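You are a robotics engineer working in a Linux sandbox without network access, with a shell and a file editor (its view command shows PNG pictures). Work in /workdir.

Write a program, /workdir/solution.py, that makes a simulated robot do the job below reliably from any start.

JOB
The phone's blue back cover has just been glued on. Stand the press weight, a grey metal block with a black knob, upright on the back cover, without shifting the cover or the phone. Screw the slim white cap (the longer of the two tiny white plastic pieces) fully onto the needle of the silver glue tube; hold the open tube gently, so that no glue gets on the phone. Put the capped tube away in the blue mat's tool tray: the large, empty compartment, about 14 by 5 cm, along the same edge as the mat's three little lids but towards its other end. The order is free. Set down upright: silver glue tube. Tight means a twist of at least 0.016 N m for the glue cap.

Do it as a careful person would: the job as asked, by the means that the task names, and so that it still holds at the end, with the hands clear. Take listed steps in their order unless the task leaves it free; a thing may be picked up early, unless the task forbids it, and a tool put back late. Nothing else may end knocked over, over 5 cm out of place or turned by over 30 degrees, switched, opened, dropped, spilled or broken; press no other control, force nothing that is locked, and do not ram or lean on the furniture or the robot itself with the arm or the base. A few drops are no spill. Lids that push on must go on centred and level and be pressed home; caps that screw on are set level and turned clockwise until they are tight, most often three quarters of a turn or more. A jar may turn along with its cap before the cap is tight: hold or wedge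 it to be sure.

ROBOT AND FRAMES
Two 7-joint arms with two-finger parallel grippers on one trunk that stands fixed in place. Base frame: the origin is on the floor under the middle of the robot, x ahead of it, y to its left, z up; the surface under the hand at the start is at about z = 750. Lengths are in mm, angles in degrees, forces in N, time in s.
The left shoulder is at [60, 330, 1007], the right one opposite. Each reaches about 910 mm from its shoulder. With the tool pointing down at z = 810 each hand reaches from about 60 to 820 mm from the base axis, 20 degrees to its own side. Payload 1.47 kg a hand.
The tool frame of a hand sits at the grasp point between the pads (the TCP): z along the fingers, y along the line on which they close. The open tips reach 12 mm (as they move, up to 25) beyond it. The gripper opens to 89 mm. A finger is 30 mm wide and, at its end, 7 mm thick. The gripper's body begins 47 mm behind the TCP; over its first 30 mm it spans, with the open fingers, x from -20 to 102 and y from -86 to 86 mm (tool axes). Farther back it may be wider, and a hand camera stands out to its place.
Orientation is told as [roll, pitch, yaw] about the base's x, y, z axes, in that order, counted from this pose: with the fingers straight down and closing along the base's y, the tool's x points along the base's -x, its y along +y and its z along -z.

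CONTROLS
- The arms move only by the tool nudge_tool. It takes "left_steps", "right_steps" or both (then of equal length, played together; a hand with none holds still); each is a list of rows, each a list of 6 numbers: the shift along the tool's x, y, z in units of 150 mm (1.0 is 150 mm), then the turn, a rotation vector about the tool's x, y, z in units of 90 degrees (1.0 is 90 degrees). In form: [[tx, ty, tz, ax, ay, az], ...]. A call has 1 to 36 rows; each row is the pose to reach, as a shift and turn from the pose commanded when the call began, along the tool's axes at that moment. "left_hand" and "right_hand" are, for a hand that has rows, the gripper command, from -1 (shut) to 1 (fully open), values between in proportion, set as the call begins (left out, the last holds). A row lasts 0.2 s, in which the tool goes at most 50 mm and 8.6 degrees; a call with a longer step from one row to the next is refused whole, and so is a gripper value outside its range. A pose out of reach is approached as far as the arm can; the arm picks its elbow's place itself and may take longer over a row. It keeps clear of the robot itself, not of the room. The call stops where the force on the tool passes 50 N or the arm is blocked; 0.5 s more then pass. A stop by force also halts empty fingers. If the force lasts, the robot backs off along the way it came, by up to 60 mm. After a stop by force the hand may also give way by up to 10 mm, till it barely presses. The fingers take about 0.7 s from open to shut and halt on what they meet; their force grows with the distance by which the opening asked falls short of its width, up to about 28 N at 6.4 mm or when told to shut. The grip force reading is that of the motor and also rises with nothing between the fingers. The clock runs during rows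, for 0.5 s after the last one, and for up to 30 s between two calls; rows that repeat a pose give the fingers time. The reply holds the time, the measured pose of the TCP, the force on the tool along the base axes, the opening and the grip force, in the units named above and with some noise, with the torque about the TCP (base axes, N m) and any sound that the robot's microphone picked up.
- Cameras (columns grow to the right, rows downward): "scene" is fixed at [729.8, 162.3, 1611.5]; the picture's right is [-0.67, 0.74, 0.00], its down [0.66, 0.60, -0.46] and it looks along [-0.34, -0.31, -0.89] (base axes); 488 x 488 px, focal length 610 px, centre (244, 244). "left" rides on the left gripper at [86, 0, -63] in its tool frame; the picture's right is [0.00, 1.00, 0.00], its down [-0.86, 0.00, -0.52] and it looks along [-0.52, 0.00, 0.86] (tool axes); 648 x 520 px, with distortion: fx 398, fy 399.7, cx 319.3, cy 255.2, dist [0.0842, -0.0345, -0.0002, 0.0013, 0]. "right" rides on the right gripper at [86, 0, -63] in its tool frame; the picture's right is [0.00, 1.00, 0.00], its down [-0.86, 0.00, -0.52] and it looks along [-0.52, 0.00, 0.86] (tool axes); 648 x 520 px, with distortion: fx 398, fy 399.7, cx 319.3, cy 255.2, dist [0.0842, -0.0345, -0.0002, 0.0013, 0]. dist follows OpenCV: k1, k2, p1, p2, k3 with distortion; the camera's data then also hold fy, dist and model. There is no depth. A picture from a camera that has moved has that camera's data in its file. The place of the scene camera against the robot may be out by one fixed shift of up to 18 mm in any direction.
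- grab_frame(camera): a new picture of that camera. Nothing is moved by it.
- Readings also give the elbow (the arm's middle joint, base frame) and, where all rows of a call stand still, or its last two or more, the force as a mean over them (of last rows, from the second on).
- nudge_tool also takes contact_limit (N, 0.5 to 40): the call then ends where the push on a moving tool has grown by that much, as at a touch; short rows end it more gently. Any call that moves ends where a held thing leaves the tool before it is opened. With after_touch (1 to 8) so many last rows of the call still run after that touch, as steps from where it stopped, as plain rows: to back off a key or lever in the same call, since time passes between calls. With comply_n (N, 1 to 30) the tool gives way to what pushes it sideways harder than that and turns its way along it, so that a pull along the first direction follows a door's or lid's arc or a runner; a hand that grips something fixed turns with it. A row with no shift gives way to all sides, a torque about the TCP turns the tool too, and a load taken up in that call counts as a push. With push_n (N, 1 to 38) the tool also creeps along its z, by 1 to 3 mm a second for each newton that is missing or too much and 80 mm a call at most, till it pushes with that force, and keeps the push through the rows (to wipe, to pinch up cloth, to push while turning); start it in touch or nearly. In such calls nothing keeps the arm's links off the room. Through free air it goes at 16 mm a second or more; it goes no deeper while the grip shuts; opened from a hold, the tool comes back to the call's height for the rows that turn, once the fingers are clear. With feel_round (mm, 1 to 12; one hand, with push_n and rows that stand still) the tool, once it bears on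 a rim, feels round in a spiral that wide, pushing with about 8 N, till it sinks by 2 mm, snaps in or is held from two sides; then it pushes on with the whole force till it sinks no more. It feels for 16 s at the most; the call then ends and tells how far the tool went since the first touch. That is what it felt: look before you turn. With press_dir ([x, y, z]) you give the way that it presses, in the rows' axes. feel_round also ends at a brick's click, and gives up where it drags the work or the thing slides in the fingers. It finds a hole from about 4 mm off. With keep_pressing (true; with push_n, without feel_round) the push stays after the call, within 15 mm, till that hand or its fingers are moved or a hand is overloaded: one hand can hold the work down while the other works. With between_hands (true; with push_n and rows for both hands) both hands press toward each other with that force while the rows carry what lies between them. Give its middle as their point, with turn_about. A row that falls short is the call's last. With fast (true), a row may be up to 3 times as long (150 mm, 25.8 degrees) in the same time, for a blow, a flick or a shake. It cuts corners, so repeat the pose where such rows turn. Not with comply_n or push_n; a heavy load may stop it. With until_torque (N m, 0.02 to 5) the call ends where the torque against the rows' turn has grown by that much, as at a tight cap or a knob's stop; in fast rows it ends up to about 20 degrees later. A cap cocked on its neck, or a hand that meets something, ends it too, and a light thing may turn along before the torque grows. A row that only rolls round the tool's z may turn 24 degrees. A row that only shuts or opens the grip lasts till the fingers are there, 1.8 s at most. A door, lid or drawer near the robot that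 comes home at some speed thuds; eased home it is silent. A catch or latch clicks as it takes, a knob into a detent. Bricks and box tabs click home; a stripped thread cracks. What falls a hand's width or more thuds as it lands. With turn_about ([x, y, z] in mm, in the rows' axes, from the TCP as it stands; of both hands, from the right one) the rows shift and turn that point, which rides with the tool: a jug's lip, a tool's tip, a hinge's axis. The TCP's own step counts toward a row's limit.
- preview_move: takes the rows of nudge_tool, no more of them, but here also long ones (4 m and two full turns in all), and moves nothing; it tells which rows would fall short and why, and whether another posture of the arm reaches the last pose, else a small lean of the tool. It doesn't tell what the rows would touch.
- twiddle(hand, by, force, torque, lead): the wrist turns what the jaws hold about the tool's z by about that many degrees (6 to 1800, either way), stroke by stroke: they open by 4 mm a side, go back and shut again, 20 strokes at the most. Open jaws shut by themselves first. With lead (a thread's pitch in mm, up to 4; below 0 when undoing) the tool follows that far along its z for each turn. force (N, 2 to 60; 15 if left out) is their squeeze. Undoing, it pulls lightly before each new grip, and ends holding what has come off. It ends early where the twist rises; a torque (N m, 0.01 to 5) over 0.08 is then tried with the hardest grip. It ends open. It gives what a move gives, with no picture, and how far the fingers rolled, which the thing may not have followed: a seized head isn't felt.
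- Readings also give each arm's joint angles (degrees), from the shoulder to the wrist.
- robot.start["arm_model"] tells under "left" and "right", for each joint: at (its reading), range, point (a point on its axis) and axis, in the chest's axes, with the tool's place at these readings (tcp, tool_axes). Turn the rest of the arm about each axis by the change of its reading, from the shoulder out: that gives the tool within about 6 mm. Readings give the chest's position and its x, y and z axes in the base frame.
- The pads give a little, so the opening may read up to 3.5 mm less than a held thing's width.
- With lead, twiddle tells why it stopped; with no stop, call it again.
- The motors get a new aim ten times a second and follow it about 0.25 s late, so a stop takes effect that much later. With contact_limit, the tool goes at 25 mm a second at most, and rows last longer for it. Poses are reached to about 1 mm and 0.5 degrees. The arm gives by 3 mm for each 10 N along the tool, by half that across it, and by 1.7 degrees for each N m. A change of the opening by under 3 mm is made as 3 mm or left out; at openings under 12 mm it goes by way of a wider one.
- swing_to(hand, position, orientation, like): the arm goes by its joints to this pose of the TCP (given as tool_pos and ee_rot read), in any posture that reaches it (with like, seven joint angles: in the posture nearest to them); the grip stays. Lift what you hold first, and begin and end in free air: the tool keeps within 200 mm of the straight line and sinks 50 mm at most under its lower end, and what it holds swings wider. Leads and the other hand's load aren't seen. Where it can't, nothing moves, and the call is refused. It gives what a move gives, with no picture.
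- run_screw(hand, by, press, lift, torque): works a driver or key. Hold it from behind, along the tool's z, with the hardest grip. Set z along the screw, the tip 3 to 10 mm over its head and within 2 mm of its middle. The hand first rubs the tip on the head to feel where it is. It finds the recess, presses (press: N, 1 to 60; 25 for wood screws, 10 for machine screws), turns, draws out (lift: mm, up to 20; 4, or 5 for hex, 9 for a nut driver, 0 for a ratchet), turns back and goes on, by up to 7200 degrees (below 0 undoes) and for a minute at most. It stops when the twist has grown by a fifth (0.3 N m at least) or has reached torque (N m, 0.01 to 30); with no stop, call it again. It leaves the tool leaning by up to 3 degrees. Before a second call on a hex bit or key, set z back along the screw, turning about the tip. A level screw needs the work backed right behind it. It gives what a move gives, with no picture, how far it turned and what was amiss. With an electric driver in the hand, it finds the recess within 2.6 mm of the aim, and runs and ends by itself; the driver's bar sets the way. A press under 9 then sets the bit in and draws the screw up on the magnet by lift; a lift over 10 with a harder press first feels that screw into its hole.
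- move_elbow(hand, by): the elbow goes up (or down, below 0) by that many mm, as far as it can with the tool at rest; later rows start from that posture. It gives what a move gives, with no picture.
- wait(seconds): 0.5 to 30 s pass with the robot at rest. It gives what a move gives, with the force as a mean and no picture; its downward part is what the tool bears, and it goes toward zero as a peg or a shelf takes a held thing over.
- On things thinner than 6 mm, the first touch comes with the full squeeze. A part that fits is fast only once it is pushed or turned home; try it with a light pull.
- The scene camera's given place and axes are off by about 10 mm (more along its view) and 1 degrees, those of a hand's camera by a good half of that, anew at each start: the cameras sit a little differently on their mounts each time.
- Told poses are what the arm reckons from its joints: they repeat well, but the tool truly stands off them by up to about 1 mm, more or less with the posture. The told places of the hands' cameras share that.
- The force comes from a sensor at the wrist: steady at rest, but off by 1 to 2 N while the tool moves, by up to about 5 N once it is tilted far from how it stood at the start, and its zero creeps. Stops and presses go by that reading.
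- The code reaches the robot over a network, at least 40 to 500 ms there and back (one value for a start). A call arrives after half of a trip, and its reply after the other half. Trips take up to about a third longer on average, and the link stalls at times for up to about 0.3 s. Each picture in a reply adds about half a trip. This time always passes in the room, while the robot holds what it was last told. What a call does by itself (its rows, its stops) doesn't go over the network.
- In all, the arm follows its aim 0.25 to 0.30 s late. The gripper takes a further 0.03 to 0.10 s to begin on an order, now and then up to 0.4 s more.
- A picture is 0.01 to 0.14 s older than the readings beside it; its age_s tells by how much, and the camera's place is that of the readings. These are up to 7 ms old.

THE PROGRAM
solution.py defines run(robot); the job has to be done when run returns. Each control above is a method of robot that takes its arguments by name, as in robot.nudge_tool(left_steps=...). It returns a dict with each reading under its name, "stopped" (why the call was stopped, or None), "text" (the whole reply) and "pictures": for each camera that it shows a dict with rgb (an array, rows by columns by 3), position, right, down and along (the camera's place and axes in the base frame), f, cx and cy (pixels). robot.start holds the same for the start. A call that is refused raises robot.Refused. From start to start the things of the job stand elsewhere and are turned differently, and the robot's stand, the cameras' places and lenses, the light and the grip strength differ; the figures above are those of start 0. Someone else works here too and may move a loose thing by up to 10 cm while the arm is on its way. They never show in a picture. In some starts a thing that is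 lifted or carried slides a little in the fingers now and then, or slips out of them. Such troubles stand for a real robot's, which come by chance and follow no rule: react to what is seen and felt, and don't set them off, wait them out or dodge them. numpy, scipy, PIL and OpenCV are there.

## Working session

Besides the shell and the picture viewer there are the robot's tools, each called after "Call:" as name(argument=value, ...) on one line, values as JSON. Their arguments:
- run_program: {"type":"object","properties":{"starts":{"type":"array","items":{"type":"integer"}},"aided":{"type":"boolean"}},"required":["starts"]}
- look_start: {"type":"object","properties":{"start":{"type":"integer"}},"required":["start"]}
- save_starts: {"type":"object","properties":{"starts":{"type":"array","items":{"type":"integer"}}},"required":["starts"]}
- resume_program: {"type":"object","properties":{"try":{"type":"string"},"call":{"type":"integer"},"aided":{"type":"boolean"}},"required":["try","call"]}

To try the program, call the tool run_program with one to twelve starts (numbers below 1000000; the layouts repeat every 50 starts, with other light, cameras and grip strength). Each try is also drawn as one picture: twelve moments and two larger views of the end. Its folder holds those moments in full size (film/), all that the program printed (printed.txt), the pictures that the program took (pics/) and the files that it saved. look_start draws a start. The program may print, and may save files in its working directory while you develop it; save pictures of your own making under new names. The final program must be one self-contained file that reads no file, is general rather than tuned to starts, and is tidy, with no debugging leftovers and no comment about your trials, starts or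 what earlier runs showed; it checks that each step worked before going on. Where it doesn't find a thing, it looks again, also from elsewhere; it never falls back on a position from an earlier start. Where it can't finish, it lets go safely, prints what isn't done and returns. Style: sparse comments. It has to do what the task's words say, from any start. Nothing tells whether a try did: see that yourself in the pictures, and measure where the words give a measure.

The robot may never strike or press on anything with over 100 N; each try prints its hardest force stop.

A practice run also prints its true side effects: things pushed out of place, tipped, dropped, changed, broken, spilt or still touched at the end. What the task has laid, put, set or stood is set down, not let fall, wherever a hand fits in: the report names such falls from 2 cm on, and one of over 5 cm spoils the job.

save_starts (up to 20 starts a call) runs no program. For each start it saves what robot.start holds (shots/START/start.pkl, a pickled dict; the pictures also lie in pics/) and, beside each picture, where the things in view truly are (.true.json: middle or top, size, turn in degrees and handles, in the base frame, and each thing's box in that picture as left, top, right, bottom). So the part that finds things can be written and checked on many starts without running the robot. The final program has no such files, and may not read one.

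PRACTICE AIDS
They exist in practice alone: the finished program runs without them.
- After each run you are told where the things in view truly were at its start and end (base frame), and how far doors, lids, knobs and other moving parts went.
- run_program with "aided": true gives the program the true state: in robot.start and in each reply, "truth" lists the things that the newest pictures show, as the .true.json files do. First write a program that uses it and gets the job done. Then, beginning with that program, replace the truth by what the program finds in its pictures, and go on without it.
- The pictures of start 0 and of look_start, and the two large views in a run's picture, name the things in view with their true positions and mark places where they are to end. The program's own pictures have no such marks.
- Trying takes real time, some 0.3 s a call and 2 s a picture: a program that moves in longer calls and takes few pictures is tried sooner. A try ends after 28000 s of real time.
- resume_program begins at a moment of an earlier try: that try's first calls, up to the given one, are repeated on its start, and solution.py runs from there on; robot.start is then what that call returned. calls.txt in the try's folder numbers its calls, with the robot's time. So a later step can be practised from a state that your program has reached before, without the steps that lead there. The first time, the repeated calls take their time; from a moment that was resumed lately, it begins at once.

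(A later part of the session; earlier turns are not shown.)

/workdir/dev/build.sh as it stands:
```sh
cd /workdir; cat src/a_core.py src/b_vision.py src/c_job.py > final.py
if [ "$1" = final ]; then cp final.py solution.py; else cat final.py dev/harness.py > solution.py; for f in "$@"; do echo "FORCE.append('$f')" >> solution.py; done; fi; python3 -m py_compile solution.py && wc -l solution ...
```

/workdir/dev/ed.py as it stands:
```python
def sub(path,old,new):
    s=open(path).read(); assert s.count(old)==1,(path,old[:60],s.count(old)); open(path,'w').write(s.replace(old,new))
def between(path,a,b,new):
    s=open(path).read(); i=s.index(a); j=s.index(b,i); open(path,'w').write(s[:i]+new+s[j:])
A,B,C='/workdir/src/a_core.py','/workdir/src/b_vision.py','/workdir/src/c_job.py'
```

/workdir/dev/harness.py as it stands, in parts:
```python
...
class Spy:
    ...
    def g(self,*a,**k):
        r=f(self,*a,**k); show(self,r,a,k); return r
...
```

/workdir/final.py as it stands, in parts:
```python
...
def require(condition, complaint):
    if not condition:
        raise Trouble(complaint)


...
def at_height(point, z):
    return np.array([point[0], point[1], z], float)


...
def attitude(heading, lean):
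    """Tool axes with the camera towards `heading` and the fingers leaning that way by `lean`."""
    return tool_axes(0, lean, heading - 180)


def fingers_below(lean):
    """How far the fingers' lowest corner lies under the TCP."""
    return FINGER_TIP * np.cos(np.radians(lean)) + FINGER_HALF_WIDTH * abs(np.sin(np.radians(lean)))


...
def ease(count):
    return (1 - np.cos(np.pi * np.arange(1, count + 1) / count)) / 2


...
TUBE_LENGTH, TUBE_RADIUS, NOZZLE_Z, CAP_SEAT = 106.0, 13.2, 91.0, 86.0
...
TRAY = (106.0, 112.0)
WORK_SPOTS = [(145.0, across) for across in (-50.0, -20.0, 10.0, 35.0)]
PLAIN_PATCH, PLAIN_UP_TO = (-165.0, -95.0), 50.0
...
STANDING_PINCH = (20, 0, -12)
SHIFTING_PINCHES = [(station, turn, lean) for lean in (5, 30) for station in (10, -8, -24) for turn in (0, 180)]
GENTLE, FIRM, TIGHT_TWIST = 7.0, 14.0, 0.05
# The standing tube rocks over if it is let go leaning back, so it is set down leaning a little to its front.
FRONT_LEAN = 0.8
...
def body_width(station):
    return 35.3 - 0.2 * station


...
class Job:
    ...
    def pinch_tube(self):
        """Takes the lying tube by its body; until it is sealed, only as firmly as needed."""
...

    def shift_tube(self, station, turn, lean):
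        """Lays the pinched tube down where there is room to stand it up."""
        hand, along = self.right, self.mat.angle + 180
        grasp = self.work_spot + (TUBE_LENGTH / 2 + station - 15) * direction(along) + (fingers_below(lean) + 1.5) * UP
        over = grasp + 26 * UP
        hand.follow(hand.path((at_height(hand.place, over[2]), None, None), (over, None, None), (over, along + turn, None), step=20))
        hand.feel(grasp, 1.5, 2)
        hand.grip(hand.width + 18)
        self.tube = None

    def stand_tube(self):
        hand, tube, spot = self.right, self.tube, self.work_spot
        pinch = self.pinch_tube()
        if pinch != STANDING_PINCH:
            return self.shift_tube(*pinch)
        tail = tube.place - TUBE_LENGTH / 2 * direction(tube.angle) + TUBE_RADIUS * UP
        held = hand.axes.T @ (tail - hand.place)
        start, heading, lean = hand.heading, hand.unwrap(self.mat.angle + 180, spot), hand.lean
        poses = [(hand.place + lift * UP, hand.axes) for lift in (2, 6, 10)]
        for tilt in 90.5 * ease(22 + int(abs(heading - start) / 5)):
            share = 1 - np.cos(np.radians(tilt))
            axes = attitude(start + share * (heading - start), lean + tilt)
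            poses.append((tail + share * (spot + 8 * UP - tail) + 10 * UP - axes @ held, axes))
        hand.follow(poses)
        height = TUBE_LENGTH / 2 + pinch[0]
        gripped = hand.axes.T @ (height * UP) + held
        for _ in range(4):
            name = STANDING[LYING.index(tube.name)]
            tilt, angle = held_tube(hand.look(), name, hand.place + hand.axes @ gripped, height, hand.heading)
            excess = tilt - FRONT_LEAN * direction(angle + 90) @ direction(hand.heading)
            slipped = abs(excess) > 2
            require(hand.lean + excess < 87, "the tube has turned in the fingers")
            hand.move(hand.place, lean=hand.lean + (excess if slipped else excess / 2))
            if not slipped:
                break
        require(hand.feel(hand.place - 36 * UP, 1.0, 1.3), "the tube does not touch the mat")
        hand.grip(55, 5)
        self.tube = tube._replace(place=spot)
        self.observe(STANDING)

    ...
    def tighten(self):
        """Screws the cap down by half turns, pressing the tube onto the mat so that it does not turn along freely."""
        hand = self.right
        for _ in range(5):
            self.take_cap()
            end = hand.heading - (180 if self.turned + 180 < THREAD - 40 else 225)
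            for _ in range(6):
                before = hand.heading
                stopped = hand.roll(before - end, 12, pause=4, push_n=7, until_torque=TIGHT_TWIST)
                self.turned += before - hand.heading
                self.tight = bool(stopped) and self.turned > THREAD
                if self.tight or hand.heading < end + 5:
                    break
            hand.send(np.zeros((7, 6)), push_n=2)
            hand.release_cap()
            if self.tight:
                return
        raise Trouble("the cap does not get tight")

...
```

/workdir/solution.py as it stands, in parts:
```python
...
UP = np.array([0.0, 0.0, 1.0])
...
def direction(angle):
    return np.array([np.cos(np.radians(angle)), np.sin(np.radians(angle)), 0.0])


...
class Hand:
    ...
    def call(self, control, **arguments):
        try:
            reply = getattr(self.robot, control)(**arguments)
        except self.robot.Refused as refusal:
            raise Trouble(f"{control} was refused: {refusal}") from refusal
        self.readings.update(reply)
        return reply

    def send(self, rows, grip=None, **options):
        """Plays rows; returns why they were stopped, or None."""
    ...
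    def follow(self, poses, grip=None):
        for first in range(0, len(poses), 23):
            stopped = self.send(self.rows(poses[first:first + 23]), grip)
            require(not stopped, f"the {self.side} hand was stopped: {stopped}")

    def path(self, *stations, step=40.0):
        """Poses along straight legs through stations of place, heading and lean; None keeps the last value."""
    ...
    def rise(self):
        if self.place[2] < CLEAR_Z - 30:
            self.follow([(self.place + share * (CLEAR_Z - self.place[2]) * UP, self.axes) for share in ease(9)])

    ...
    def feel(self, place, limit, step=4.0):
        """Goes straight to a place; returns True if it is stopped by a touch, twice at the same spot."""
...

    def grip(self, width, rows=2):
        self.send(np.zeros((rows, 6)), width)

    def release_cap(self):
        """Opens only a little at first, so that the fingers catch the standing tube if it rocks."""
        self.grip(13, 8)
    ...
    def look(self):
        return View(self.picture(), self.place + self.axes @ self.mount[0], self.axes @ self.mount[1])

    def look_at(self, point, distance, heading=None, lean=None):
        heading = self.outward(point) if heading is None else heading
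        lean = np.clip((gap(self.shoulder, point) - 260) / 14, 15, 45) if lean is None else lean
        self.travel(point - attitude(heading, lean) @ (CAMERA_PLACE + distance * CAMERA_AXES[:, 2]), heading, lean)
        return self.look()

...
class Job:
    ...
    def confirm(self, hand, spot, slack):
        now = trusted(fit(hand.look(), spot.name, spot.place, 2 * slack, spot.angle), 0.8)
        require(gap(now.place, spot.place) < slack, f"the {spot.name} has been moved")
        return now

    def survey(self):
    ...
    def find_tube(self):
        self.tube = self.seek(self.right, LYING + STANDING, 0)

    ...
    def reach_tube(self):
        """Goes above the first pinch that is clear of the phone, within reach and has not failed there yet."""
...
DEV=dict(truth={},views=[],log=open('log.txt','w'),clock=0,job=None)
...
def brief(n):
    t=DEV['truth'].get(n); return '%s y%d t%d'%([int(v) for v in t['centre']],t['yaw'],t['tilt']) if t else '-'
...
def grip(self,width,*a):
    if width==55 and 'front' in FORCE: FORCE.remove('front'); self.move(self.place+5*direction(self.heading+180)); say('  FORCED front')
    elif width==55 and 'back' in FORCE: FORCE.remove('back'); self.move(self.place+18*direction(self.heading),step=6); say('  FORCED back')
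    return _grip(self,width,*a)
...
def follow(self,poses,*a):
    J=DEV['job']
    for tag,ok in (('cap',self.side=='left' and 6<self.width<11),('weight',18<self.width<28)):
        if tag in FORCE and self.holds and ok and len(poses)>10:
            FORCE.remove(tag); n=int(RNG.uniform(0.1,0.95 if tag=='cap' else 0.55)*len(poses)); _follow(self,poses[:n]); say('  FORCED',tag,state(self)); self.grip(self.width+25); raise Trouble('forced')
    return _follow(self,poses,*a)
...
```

```bash
cd /workdir && python3 - <<'E'
import sys; sys.path.insert(0,'dev')
from ed import *
sub(A,'''    def grip(self, width, rows=2):
        self.send(np.zeros((rows, 6)), width)
''','''    def grip(self, width, rows=2):
        # Pads that barely touch can be told as a lost hold; the callers check the grip themselves.
        with suppress(Trouble):
            self.send(np.zeros((rows, 6)), width)
''')
E
bash dev/build.sh && cat >> solution.py <<'E'

def _run(robot):
    job=Job(robot); DEV['job']=job
    job.survey(); job.find_tube()
    h=job.right; t=job.tube
    pinch,grasp=job.reach_tube(); job.confirm(h,t,14); h.feel(grasp,3)
    side=direction(t.angle+90); back=-direction(t.angle)
    base=h.place
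    for i,w in enumerate((30.6,30.0,29.4,28.8,28.0,27.0,25.5)):
        h.grip(40); h.grip(w,4); f=h.squeeze; ww=h.width
        try:
            goal=base+back*30+side*(-40+14*i)
            h.follow(h.path((h.place+4*UP,None,None),(goal+4*UP,None,None),step=20))
            h.call('wait',seconds=20)
            print(i,w,'width',ww,'force',f,h.squeeze,h.place.round(),brief('glue tube'))
            h.look()
            h.feel(goal,1.5,2)
        except Trouble as e: print(i,w,f,e)
    h.grip(50); h.rise()
    h.look_at(t.place+25*direction(t.angle),200)
    h.look_at(t.place+25*direction(t.angle),170,heading=-40)
E
```

```text
959 solution.py
```

Call:
run_program(starts=[77], aided=true)

```text
start 77: the program ran to its end; ended at 252 s after 84 calls; force stops 0; side effects: none; picture: runs/054_start77/film.png
truly, at the start (base frame, mm): press weight middle [820.0, -53.0, 776.0], turned -50.0 degrees; phone back cover middle [434.0, 25.0, 762.0], turned -90.0 degrees; glue tube middle [451.0, -112.0, 766.0], turned 171.0 degrees; mat tool tray top [572.0, -137.0, 753.0], turned -90.0 degrees; glue cap middle [433.0, 139.0, 757.0], turned -175.0 degrees; paste jar lid middle [373.0, 300.0, 769.0], turned -90.0 degrees; holder thumb screw middle [496.0, 282.0, 772.0], turned to 0.0 degrees (shut 0.0, open 360.0); stained wipe middle [408.0, 271.0, 754.0], its own corners [[413.0, 239.0, 750.0], [407.0, 232.0, 751.0], [400.0, 239.0, 752.0], [400.0, 248.0, 753.0]], 31% lying open; holder backstop middle [496.0, 282.0, 760.0], slid to 0.0 (shut 0.0, open 20.0); solder paste jar middle [373.0, 300.0, 760.0], turned -90.0 degrees; screwdriver swivel cap middle [405.0, -286.0, 759.0], turned to 0.0 degrees (shut 0.0, open 360.0); sprung holder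 jaw middle [542.0, 272.0, 762.0], slid to -0.0 (shut 0.0, open 24.0); dispensing tip middle [543.0, 151.0, 756.0], turned -144.0 degrees; precision screwdriver middle [470.0, -297.0, 757.0], turned 81.0 degrees; circuit board holder middle [539.0, 275.0, 760.0], turned -102.0 degrees; metal opening pick middle [535.0, 105.0, 755.0], turned -90.0 degrees
truly, at the end (base frame, mm): press weight middle [820.0, -53.0, 776.0], turned -50.0 degrees; phone back cover middle [434.0, 25.0, 762.0], turned -90.0 degrees; glue tube middle [402.0, -134.0, 766.0], turned 172.0 degrees; mat tool tray top [572.0, -137.0, 753.0], turned -90.0 degrees; sensor ribbon middle [412.0, -18.0, 762.0]; silicone repair mat middle [460.0, -31.0, 754.0], turned -90.0 degrees; opened phone middle [434.0, 25.0, 757.0], turned -83.0 degrees; plastic pry card middle [584.0, 3.0, 753.0], turned -90.0 degrees; yellow spudger middle [590.0, 3.0, 757.0], turned -90.0 degrees; metal opening pick middle [535.0, 105.0, 755.0], turned -90.0 degrees; right mat lid middle [585.0, 74.0, 759.0], turned to -0.0 degrees (shut 0.0, open 150.0); screwdriver swivel cap middle [405.0, -286.0, 759.0], turned to 0.0 degrees (shut 0.0, open 360.0); glue cap middle [433.0, 139.0, 757.0], turned -175.0 degrees; precision screwdriver middle [470.0, -297.0, 757.0], turned 81.0 degrees; paste jar lid middle [373.0, 300.0, 769.0], turned -90.0 degrees; middle mat lid middle [585.0, 116.0, 759.0], turned to -0.0 degrees (shut 0.0, open 150.0)
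truly, parts that move: holder thumb screw turns from 0 (shut) to 360 (open) degrees: 0 at the start, 0 to 0 on the way, 0 at the end; holder backstop slides from 0 (shut) to 20 (open) mm: 0 at the start, 0 to 0 on the way, 0 at the end; screwdriver swivel cap turns from 0 (shut) to 360 (open) degrees: 0 at the start, 0 to 0 on the way, 0 at the end; sprung holder jaw slides from 0 (shut) to 24 (open) mm: -0 at the start, -0 to -0 on the way, -0 at the end; stripper switch slides from 0 (shut) to 8 (open) mm: 0 at the start, 0 to 0 on the way, 0 at the end; temperature dial turns from 0 (shut) to 240 (open) degrees: 0 at the start, 0 to 0 on the way, 0 at the end; holder side jaw slides from 0 (shut) to 16 (open) mm: 0 at the start, 0 to 0 on the way, 0 at the end; stripper rod turns from 0 (shut) to 360 (open) degrees: 0 at the start, 0 to 0 on the way, 0 at the end
0 30.6 width 32.0 force 6.9 2.7 [ 488. -130.  785.] [485, -149, 770] y172 t90
1 30.0 width 31.5 force 4.9 5.4 [ 475. -128.  784.] [472, -146, 770] y172 t90
2 29.4 width 31.5 force 7.2 6.5 [ 461. -125.  784.] [458, -143, 769] y172 t89
3 28.8 width 31.5 force 9.8 9.7 [ 448. -123.  784.] [444, -141, 769] y172 t90
4 28.0 width 31.5 force 11.5 11.6 [ 433. -121.  785.] [430, -139, 771] y172 t90
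5 27.0 width 31.5 force 14.1 14.8 [ 419. -119.  785.] [416, -137, 770] y172 t90
6 25.5 width 31.2 force 18.2 18.0 [ 405. -116.  785.] [402, -134, 771] y172 t90
```

```bash
cd /workdir && cat dev/sh.py && ls runs/054_start77/pics | head -40 && python3 dev/sh.py 054_start77 2 1 -2 -1
```

```text
import sys; sys.path.insert(0,'dev')
from data import *
V,C=load(sys.argv[1]); sc=float(sys.argv[3])
ims=[]
for k in sys.argv[4:]:
    im=cv2.resize(V[int(k)].rgb,None,fx=sc,fy=sc,interpolation=cv2.INTER_AREA); cv2.putText(im,k,(3,15),0,0.6,(255,0,0),2); ims.append(im)
sheet(ims,int(sys.argv[2]))
000_left.json
000_left.png
000_right.json
000_right.png
000_scene.json
000_scene.png
006_scene.json
006_scene.png
010_left.json
010_left.png
017_right.json
017_right.png
022_right.json
022_right.png
025_right.json
025_right.png
029_right.json
029_right.png
034_right.json
034_right.png
043_right.json
043_right.png
052_right.json
052_right.png
061_right.json
061_right.png
069_right.json
069_right.png
077_right.json
077_right.png
084_right.json
084_right.png
092_right.json
092_right.png
098_right.json
098_right.png
103_right.json
103_right.png
```

View /workdir/pics/m.png

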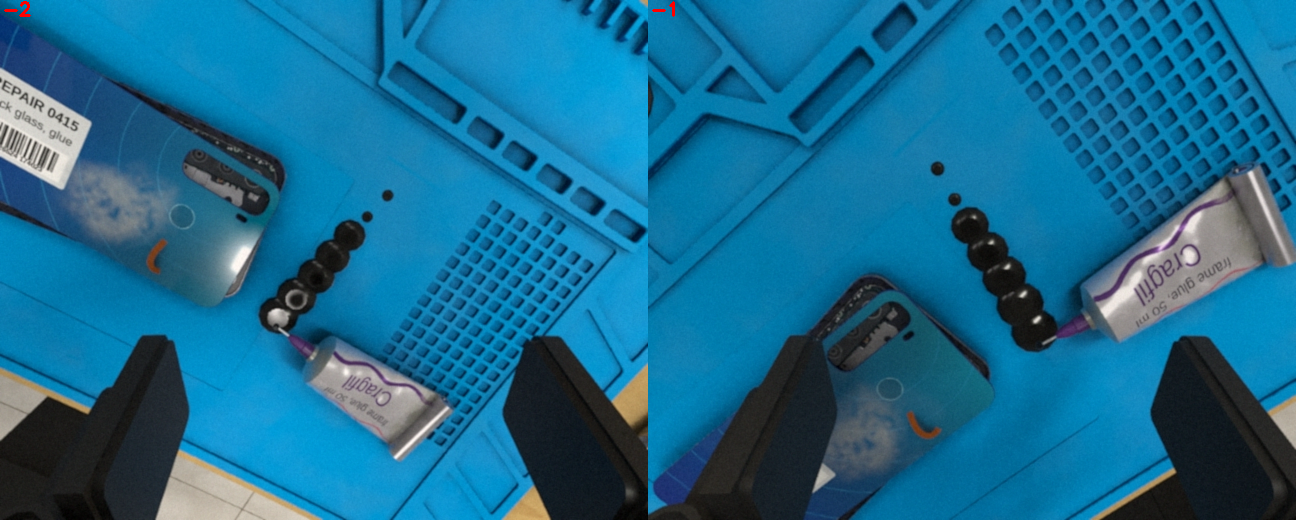

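```bash
cd /workdir && grep "grip" runs/054_start77/log.txt | cut -c1-120; bash dev/build.sh && cat >> solution.py <<'E'

def _run(robot):
    job=Job(robot); DEV['job']=job
    job.survey(); job.find_tube()
    h=job.right; t=job.tube
    pinch,grasp=job.reach_tube(); job.confirm(h,t,14); h.feel(grasp,3)
    side=direction(t.angle+90); back=-direction(t.angle)
    base=h.place
    for i,(w,T) in enumerate(((31.2,20),(30.8,2),(30.8,20),(30.4,20),(30.1,2),(30.1,20),(29.8,20),(29.5,2))):
        h.grip(38); h.grip(w,4); f=h.squeeze; ww=h.width
        try:
            goal=base+back*30+side*(-45+13*i)
            h.follow(h.path((h.place+4*UP,None,None),(goal+4*UP,None,None),step=30))
            fs=[]
            for _ in range(4): h.call('wait',seconds=T/4); fs.append(h.squeeze)
            print(i,w,T,'width',ww,'force',f,fs,h.place.round(),brief('glue tube'))
            h.feel(goal,1.5,2)
        except Trouble as e: print(i,w,f,e)
    h.grip(50); h.rise()
    h.look_at(t.place+25*direction(t.angle),200)
    h.look_at(t.place+25*direction(t.angle),170,heading=-40)
E
```

```text
50   grip 40.0 r [453.2 -93.1 781. ] h81 l-12 w40.0 g0.0 F[0.  0.1 0.1] j6 46
52   grip 30.6 r [453.4 -93.  781.2] h81 l-12 w32.0 g6.9 F[0.2 0.1 0.1] j6 46
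78   grip 40.0 r [ 487.7 -129.1  781.2] h81 l-12 w39.5 g0.1 F[0.2 0.3 0. ] j6 46
80   grip 30.0 r [ 487.7 -129.1  781.2] h81 l-12 w31.5 g4.9 F[0.  0.4 0. ] j6 46
106   grip 40.0 r [ 473.9 -127.   781.2] h81 l-12 w40.0 g0.1 F[0.3 0.2 0.2] j6 45
107   grip 29.4 r [ 474.  -126.9  781.2] h81 l-12 w31.5 g7.2 F[-0.3 -0.3  2.7] j6 46
133   grip 40.0 r [ 460.5 -125.5  781.6] h81 l-12 w40.0 g0.0 F[0.1 0.2 0. ] j6 45
134   grip 28.8 r [ 460.5 -125.5  781.7] h81 l-12 w31.5 g9.8 F[0.1 0.3 0. ] j6 45
160   grip 40.0 r [ 447.5 -123.   780.2] h81 l-12 w40.0 g0.1 F[0.  0.1 0.1] j6 44
161   grip 28.0 r [ 447.6 -123.1  780.4] h81 l-12 w31.5 g11.5 F[-0.1  0.1  0.3] j6 44
186   grip 40.0 r [ 433.1 -120.8  781.3] h81 l-12 w40.5 g0.0 F[0.1 0.3 0.4] j6 43
188   grip 27.0 r [ 433.  -120.9  781.4] h81 l-12 w31.5 g14.1 F[0.2 0.3 0.4] j6 43
213   grip 40.0 r [ 419.7 -118.4  780.3] h81 l-12 w40.5 g0.1 F[0.1 0.2 0.3] j6 43
215   grip 25.5 r [ 419.8 -118.4  780.5] h81 l-12 w31.2 g18.2 F[0.1 0.1 0.6] j6 43
240   grip 50.0 r [ 405.4 -116.1  780.5] h81 l-12 w50.0 g0.0 F[0.  0.  0.2] j6 42
959 solution.py
```

Call:
run_program(starts=[77], aided=true)

```text
start 77: the program ran to its end; ended at 234 s after 107 calls; force stops 0; side effects: none; picture: runs/055_start77/film.png
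truly, at the start (base frame, mm): press weight middle [820.0, -53.0, 776.0], turned -50.0 degrees; phone back cover middle [434.0, 25.0, 762.0], turned -90.0 degrees; glue tube middle [451.0, -112.0, 766.0], turned 171.0 degrees; mat tool tray top [572.0, -137.0, 753.0], turned -90.0 degrees; glue cap middle [433.0, 139.0, 757.0], turned -175.0 degrees; paste jar lid middle [373.0, 300.0, 769.0], turned -90.0 degrees; holder thumb screw middle [496.0, 282.0, 772.0], turned to 0.0 degrees (shut 0.0, open 360.0); stained wipe middle [408.0, 271.0, 754.0], its own corners [[413.0, 239.0, 750.0], [407.0, 232.0, 751.0], [400.0, 239.0, 752.0], [400.0, 248.0, 753.0]], 31% lying open; holder backstop middle [496.0, 282.0, 760.0], slid to 0.0 (shut 0.0, open 20.0); solder paste jar middle [373.0, 300.0, 760.0], turned -90.0 degrees; screwdriver swivel cap middle [405.0, -286.0, 759.0], turned to 0.0 degrees (shut 0.0, open 360.0); sprung holder jaw middle [542.0, 272.0, 762.0], slid to -0.0 (shut 0.0, open 24.0); dispensing tip middle [543.0, 151.0, 756.0], turned -144.0 degrees; precision screwdriver middle [470.0, -297.0, 757.0], turned 81.0 degrees; circuit board holder middle [539.0, 275.0, 760.0], turned -102.0 degrees; metal opening pick middle [535.0, 105.0, 755.0], turned -90.0 degrees
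truly, at the end (base frame, mm): press weight middle [820.0, -53.0, 776.0], turned -50.0 degrees; phone back cover middle [434.0, 25.0, 762.0], turned -90.0 degrees; glue tube middle [400.0, -135.0, 766.0], turned 172.0 degrees; mat tool tray top [572.0, -137.0, 753.0], turned -90.0 degrees; sensor ribbon middle [412.0, -18.0, 762.0]; silicone repair mat middle [460.0, -31.0, 754.0], turned -90.0 degrees; opened phone middle [434.0, 25.0, 757.0], turned -83.0 degrees; plastic pry card middle [584.0, 3.0, 753.0], turned -90.0 degrees; yellow spudger middle [590.0, 3.0, 757.0], turned -90.0 degrees; metal opening pick middle [536.0, 105.0, 755.0], turned -90.0 degrees; right mat lid middle [585.0, 74.0, 759.0], turned to -0.0 degrees (shut 0.0, open 150.0); screwdriver swivel cap middle [405.0, -286.0, 759.0], turned to 0.0 degrees (shut 0.0, open 360.0); glue cap middle [433.0, 139.0, 757.0], turned -175.0 degrees; precision screwdriver middle [470.0, -297.0, 757.0], turned 81.0 degrees; paste jar lid middle [373.0, 300.0, 769.0], turned -90.0 degrees; middle mat lid middle [585.0, 116.0, 759.0], turned to -0.0 degrees (shut 0.0, open 150.0)
truly, parts that move: holder thumb screw turns from 0 (shut) to 360 (open) degrees: 0 at the start, 0 to 0 on the way, 0 at the end; holder backstop slides from 0 (shut) to 20 (open) mm: 0 at the start, 0 to 0 on the way, 0 at the end; screwdriver swivel cap turns from 0 (shut) to 360 (open) degrees: 0 at the start, 0 to 0 on the way, 0 at the end; sprung holder jaw slides from 0 (shut) to 24 (open) mm: -0 at the start, -0 to -0 on the way, -0 at the end; stripper switch slides from 0 (shut) to 8 (open) mm: 0 at the start, 0 to 0 on the way, 0 at the end; temperature dial turns from 0 (shut) to 240 (open) degrees: 0 at the start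, 0 to 0 on the way, 0 at the end; holder side jaw slides from 0 (shut) to 16 (open) mm: 0 at the start, 0 to 0 on the way, 0 at the end; stripper rod turns from 0 (shut) to 360 (open) degrees: 0 at the start, 0 to 0 on the way, 0 at the end
0 31.2 20 width 32.0 force 2.3 [2.5, 2.0, 2.0, 2.3] [ 494. -130.  786.] [491, -149, 770] y171 t89
1 30.8 2 width 31.5 force 2.3 [1.5, 1.7, 1.3, 1.2] [ 481. -127.  785.] [477, -146, 769] y171 t87
2 30.8 20 width 31.5 force 1.6 [1.8, 2.1, 2.3, 2.2] [ 469. -125.  785.] [465, -144, 770] y171 t90
3 30.4 20 width 31.5 force 2.2 [2.4, 2.1, 2.3, 2.3] [ 456. -124.  784.] [452, -143, 769] y171 t90
4 30.1 2 width 31.2 force 1.5 [1.4, 1.1, 1.9, 1.5] [ 443. -121.  785.] [439, -140, 770] y172 t90
5 30.1 20 width 31.2 force 1.3 [1.2, 1.3, 1.7, 1.5] [ 430. -119.  786.] [426, -140, 770] y172 t86
6 29.8 20 width 30.8 force 1.8 [1.9, 0.9, 1.2, 1.1] [ 417. -117.  786.] [413, -138, 771] y172 t85
7 29.5 2 width 30.8 force 2.2 [2.6, 1.9, 1.7, 1.8] [ 404. -115.  785.] [401, -135, 770] y172 t90
```

```bash
cd /workdir && python3 dev/sh.py 055_start77 2 1 -2 -1
```

```text
(no output)
```

View /workdir/pics/m.png

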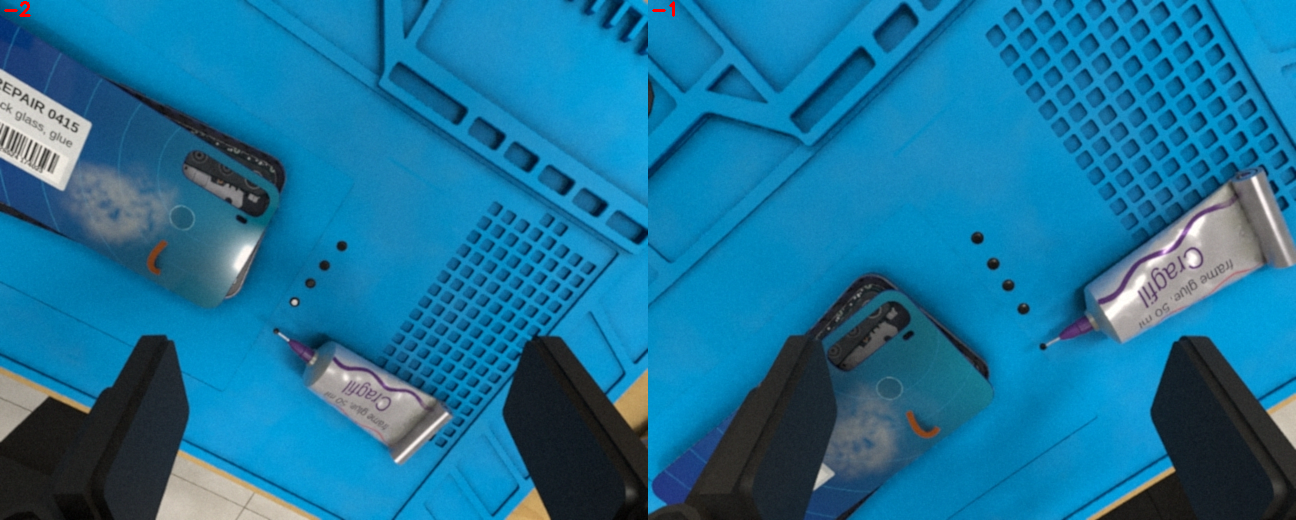

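```bash
cd /workdir && cat > dev/pf.py <<'E'
import glob,re,sys
for d in sorted(sum((glob.glob(f'runs/{p}_start*') for p in sys.argv[1:]),[])):
    try: L=open(d+'/log.txt').read().split('\n')
    except: continue
    out=[]; on=False
    for l in L:
        p=l.split()
        if len(p)<2: continue
        if p[1]=='STEP':
            on=p[2]=='stand_tube'
            if p[2]=='tighten': break
        elif on and p[1]=='PINCH': out.append('| '+''.join(p[2:]))
        elif on and p[1]=='feel' and out and out[-1][0]=='|': out.append('z'+re.search(r'(\S+)\s*\]',l).group(1))
        elif on and p[1]=='grip' and float(p[2])<34: out.append('%s:%s/%s'%(p[2],re.search(r' w([\d.]+)',l).group(1),re.search(r' g([\d.]+)',l).group(1)))
    print(d[5:].replace('_start',' '),' '.join(out)[:230])
E
python3 dev/pf.py 04[5-9] 051 053
```

```text
045 2 29.3:31.5/4.8 28.6:31.5/6.1 29.3:31.3/3.2 28.0:31.3/6.9 29.3:31.5/5.9
045 3 29.3:31.5/4.7 28.5:31.5/4.9 27.8:31.5/7.8 29.3:31.2/3.9 28.3:31.2/7.0
045 4 29.3:31.6/5.8
046 51 29.3:31.7/4.4 28.4:31.7/5.2
046 55 29.3:31.1/5.7
046 56 29.3:31.6/5.9 29.3:32.0/5.1
046 58 29.3:31.7/5.6
046 59 29.3:31.9/7.3
046 60 29.3:31.7/8.0 29.3:31.7/5.2
047 61 29.3:31.7/4.7 28.5:31.7/5.1
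047 62 29.3:31.7/3.6 28.2:31.7/6.8 29.3:31.7/4.3 28.4:31.7/6.6
047 64 29.3:32.0/5.3
047 65 29.3:31.5/5.8
047 66 29.3:31.5/3.9 28.3:31.5/7.4
047 67 29.3:31.5/4.2 28.4:31.5/5.9
047 68 29.3:31.7/4.9 28.6:31.7/7.6
047 69 29.3:31.2/6.3
047 70 29.3:31.2/7.4
047 71 29.3:31.6/5.5
048 64 29.3:31.5/5.3
048 72 29.3:31.7/3.7 28.2:31.7/6.0
048 73 29.3:31.9/5.1
049 74 | (20.0,0,-12) z780.3 29.3:31.6/5.0 28.6:31.6/8.9
049 75 | (20.0,0,-12) | (20.0,0,-12) z780.7 29.3:31.5/5.1
051 74 | (20,0,-12) z781.4 29.3:31.6/7.1
051 76 | (20,0,-12) | (20,0,-12) z780.8 29.3:31.7/3.6 28.2:31.7/8.1
053 79 | (20,0,-12) z781. 29.3:31.6/5.7 | (20,0,-12) z781.6 29.3:31.6/5.4 | (20,0,-12) z781.1 29.3:31.6/5.1 | (10,180,5) | (20,0,-12) z781.5 29.3:31.6/5.6 | (20,0,-12) z781.1 29.3:31.6/5.2 | (20,0,-12) z781.5 29.3:31.6/5.7
053 81 | (20,0,-12) z781.1 29.3:31.6/5.6 | (20,0,-12) | (20,0,-12) z783.9 29.3:30.5/3.6 28.2:30.5/7.4 | (20,0,-12) z783.8 | (10,0,5) z782. 31.3:32.1/0.8 29.3:31.6/4.9 28.6:31.6/5.4 | (20,0,-12) z781. | (10,0,5) z779.7 31.3:31.3/0.0 29.3:
053 82 | (20,0,-12) z780.7 29.3:31.5/4.8 28.6:31.5/5.5 | (20,0,-12) z781.4 29.3:31.5/5.3
053 83 | (20,0,-12) | (20,0,-12) z781. 29.3:31.6/4.6 28.5:31.6/6.3 | (20,0,-12) z781.4 29.3:31.6/4.1 28.3:31.6/7.4
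```

```bash
cd /workdir && python3 - <<'E'
import sys; sys.path.insert(0,'dev')
from ed import *
sub(C,'WORK_SPOTS = [(145.0, across)','WORK_SPOTS = [(160.0, across)')
sub(C,'GENTLE, FIRM, TIGHT_TWIST = 7.0, 14.0, 0.05\n','''# Glue flows from the open tube under a squeeze of about 6 N.
GENTLE, FIRM = 4.1, 14.0
TIGHT_TWIST = 0.05
''')
sub(C,'return 35.3 - 0.2 * station','return 35.0 - 0.2 * station')
sub(C,'''        for _ in range(4):
            hand.grip(width)
            if 0.72 < hand.squeeze / force < 1.36:''','''        for _ in range(6):
            hand.grip(width)
            if 0.7 < hand.squeeze / force < 1.34:''')
between(C,'    def shift_tube(','        height = TUBE_LENGTH / 2 + pinch[0]','''    def way_round_phone(self, place, heading):
        """Poses that take the pinched tube up, along the mat away from the phone, and only then across."""
        start, along = at_height(self.right.place, place[2]), direction(self.mat.angle)
        corner = start + along * (along @ (place - start))
        return self.right.path((start, None, None), (corner, None, None), (place, heading, None), step=12)

    def shift_tube(self, station, turn, lean):
        """Lays the pinched tube down where there is room to stand it up."""
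        hand, angle = self.right, self.mat.angle + 180
        grasp = self.work_spot + (TUBE_LENGTH / 2 + station) * direction(angle) + (fingers_below(lean) + 1.5) * UP
        hand.follow(self.way_round_phone(grasp + 26 * UP, angle + turn))
        hand.feel(grasp, 1.5, 2)
        hand.grip(hand.width + 18)
        self.tube = None

    def stand_tube(self):
        hand, tube, spot = self.right, self.tube, self.work_spot
        pinch = self.pinch_tube()
        if pinch != STANDING_PINCH:
            return self.shift_tube(*pinch)
        tail = tube.place - TUBE_LENGTH / 2 * direction(tube.angle) + TUBE_RADIUS * UP
        held = hand.axes.T @ (tail - hand.place)
        heading, pivot = self.mat.angle + 180, spot + (TUBE_RADIUS + 8) * UP
        tilted = [attitude(heading, hand.lean + tilt) for tilt in 90.5 * ease(22)]
        poses = [(pivot - axes @ held, axes) for axes in tilted]
        hand.follow(self.way_round_phone(poses[0][0], heading) + poses)
''')
sub(C,'require(hand.feel(hand.place - 36 * UP, 1.0, 1.3)','require(hand.feel(hand.place - 40 * UP, 1.0, 1.3)')
E
bash dev/build.sh
```

```text
963 solution.py
```

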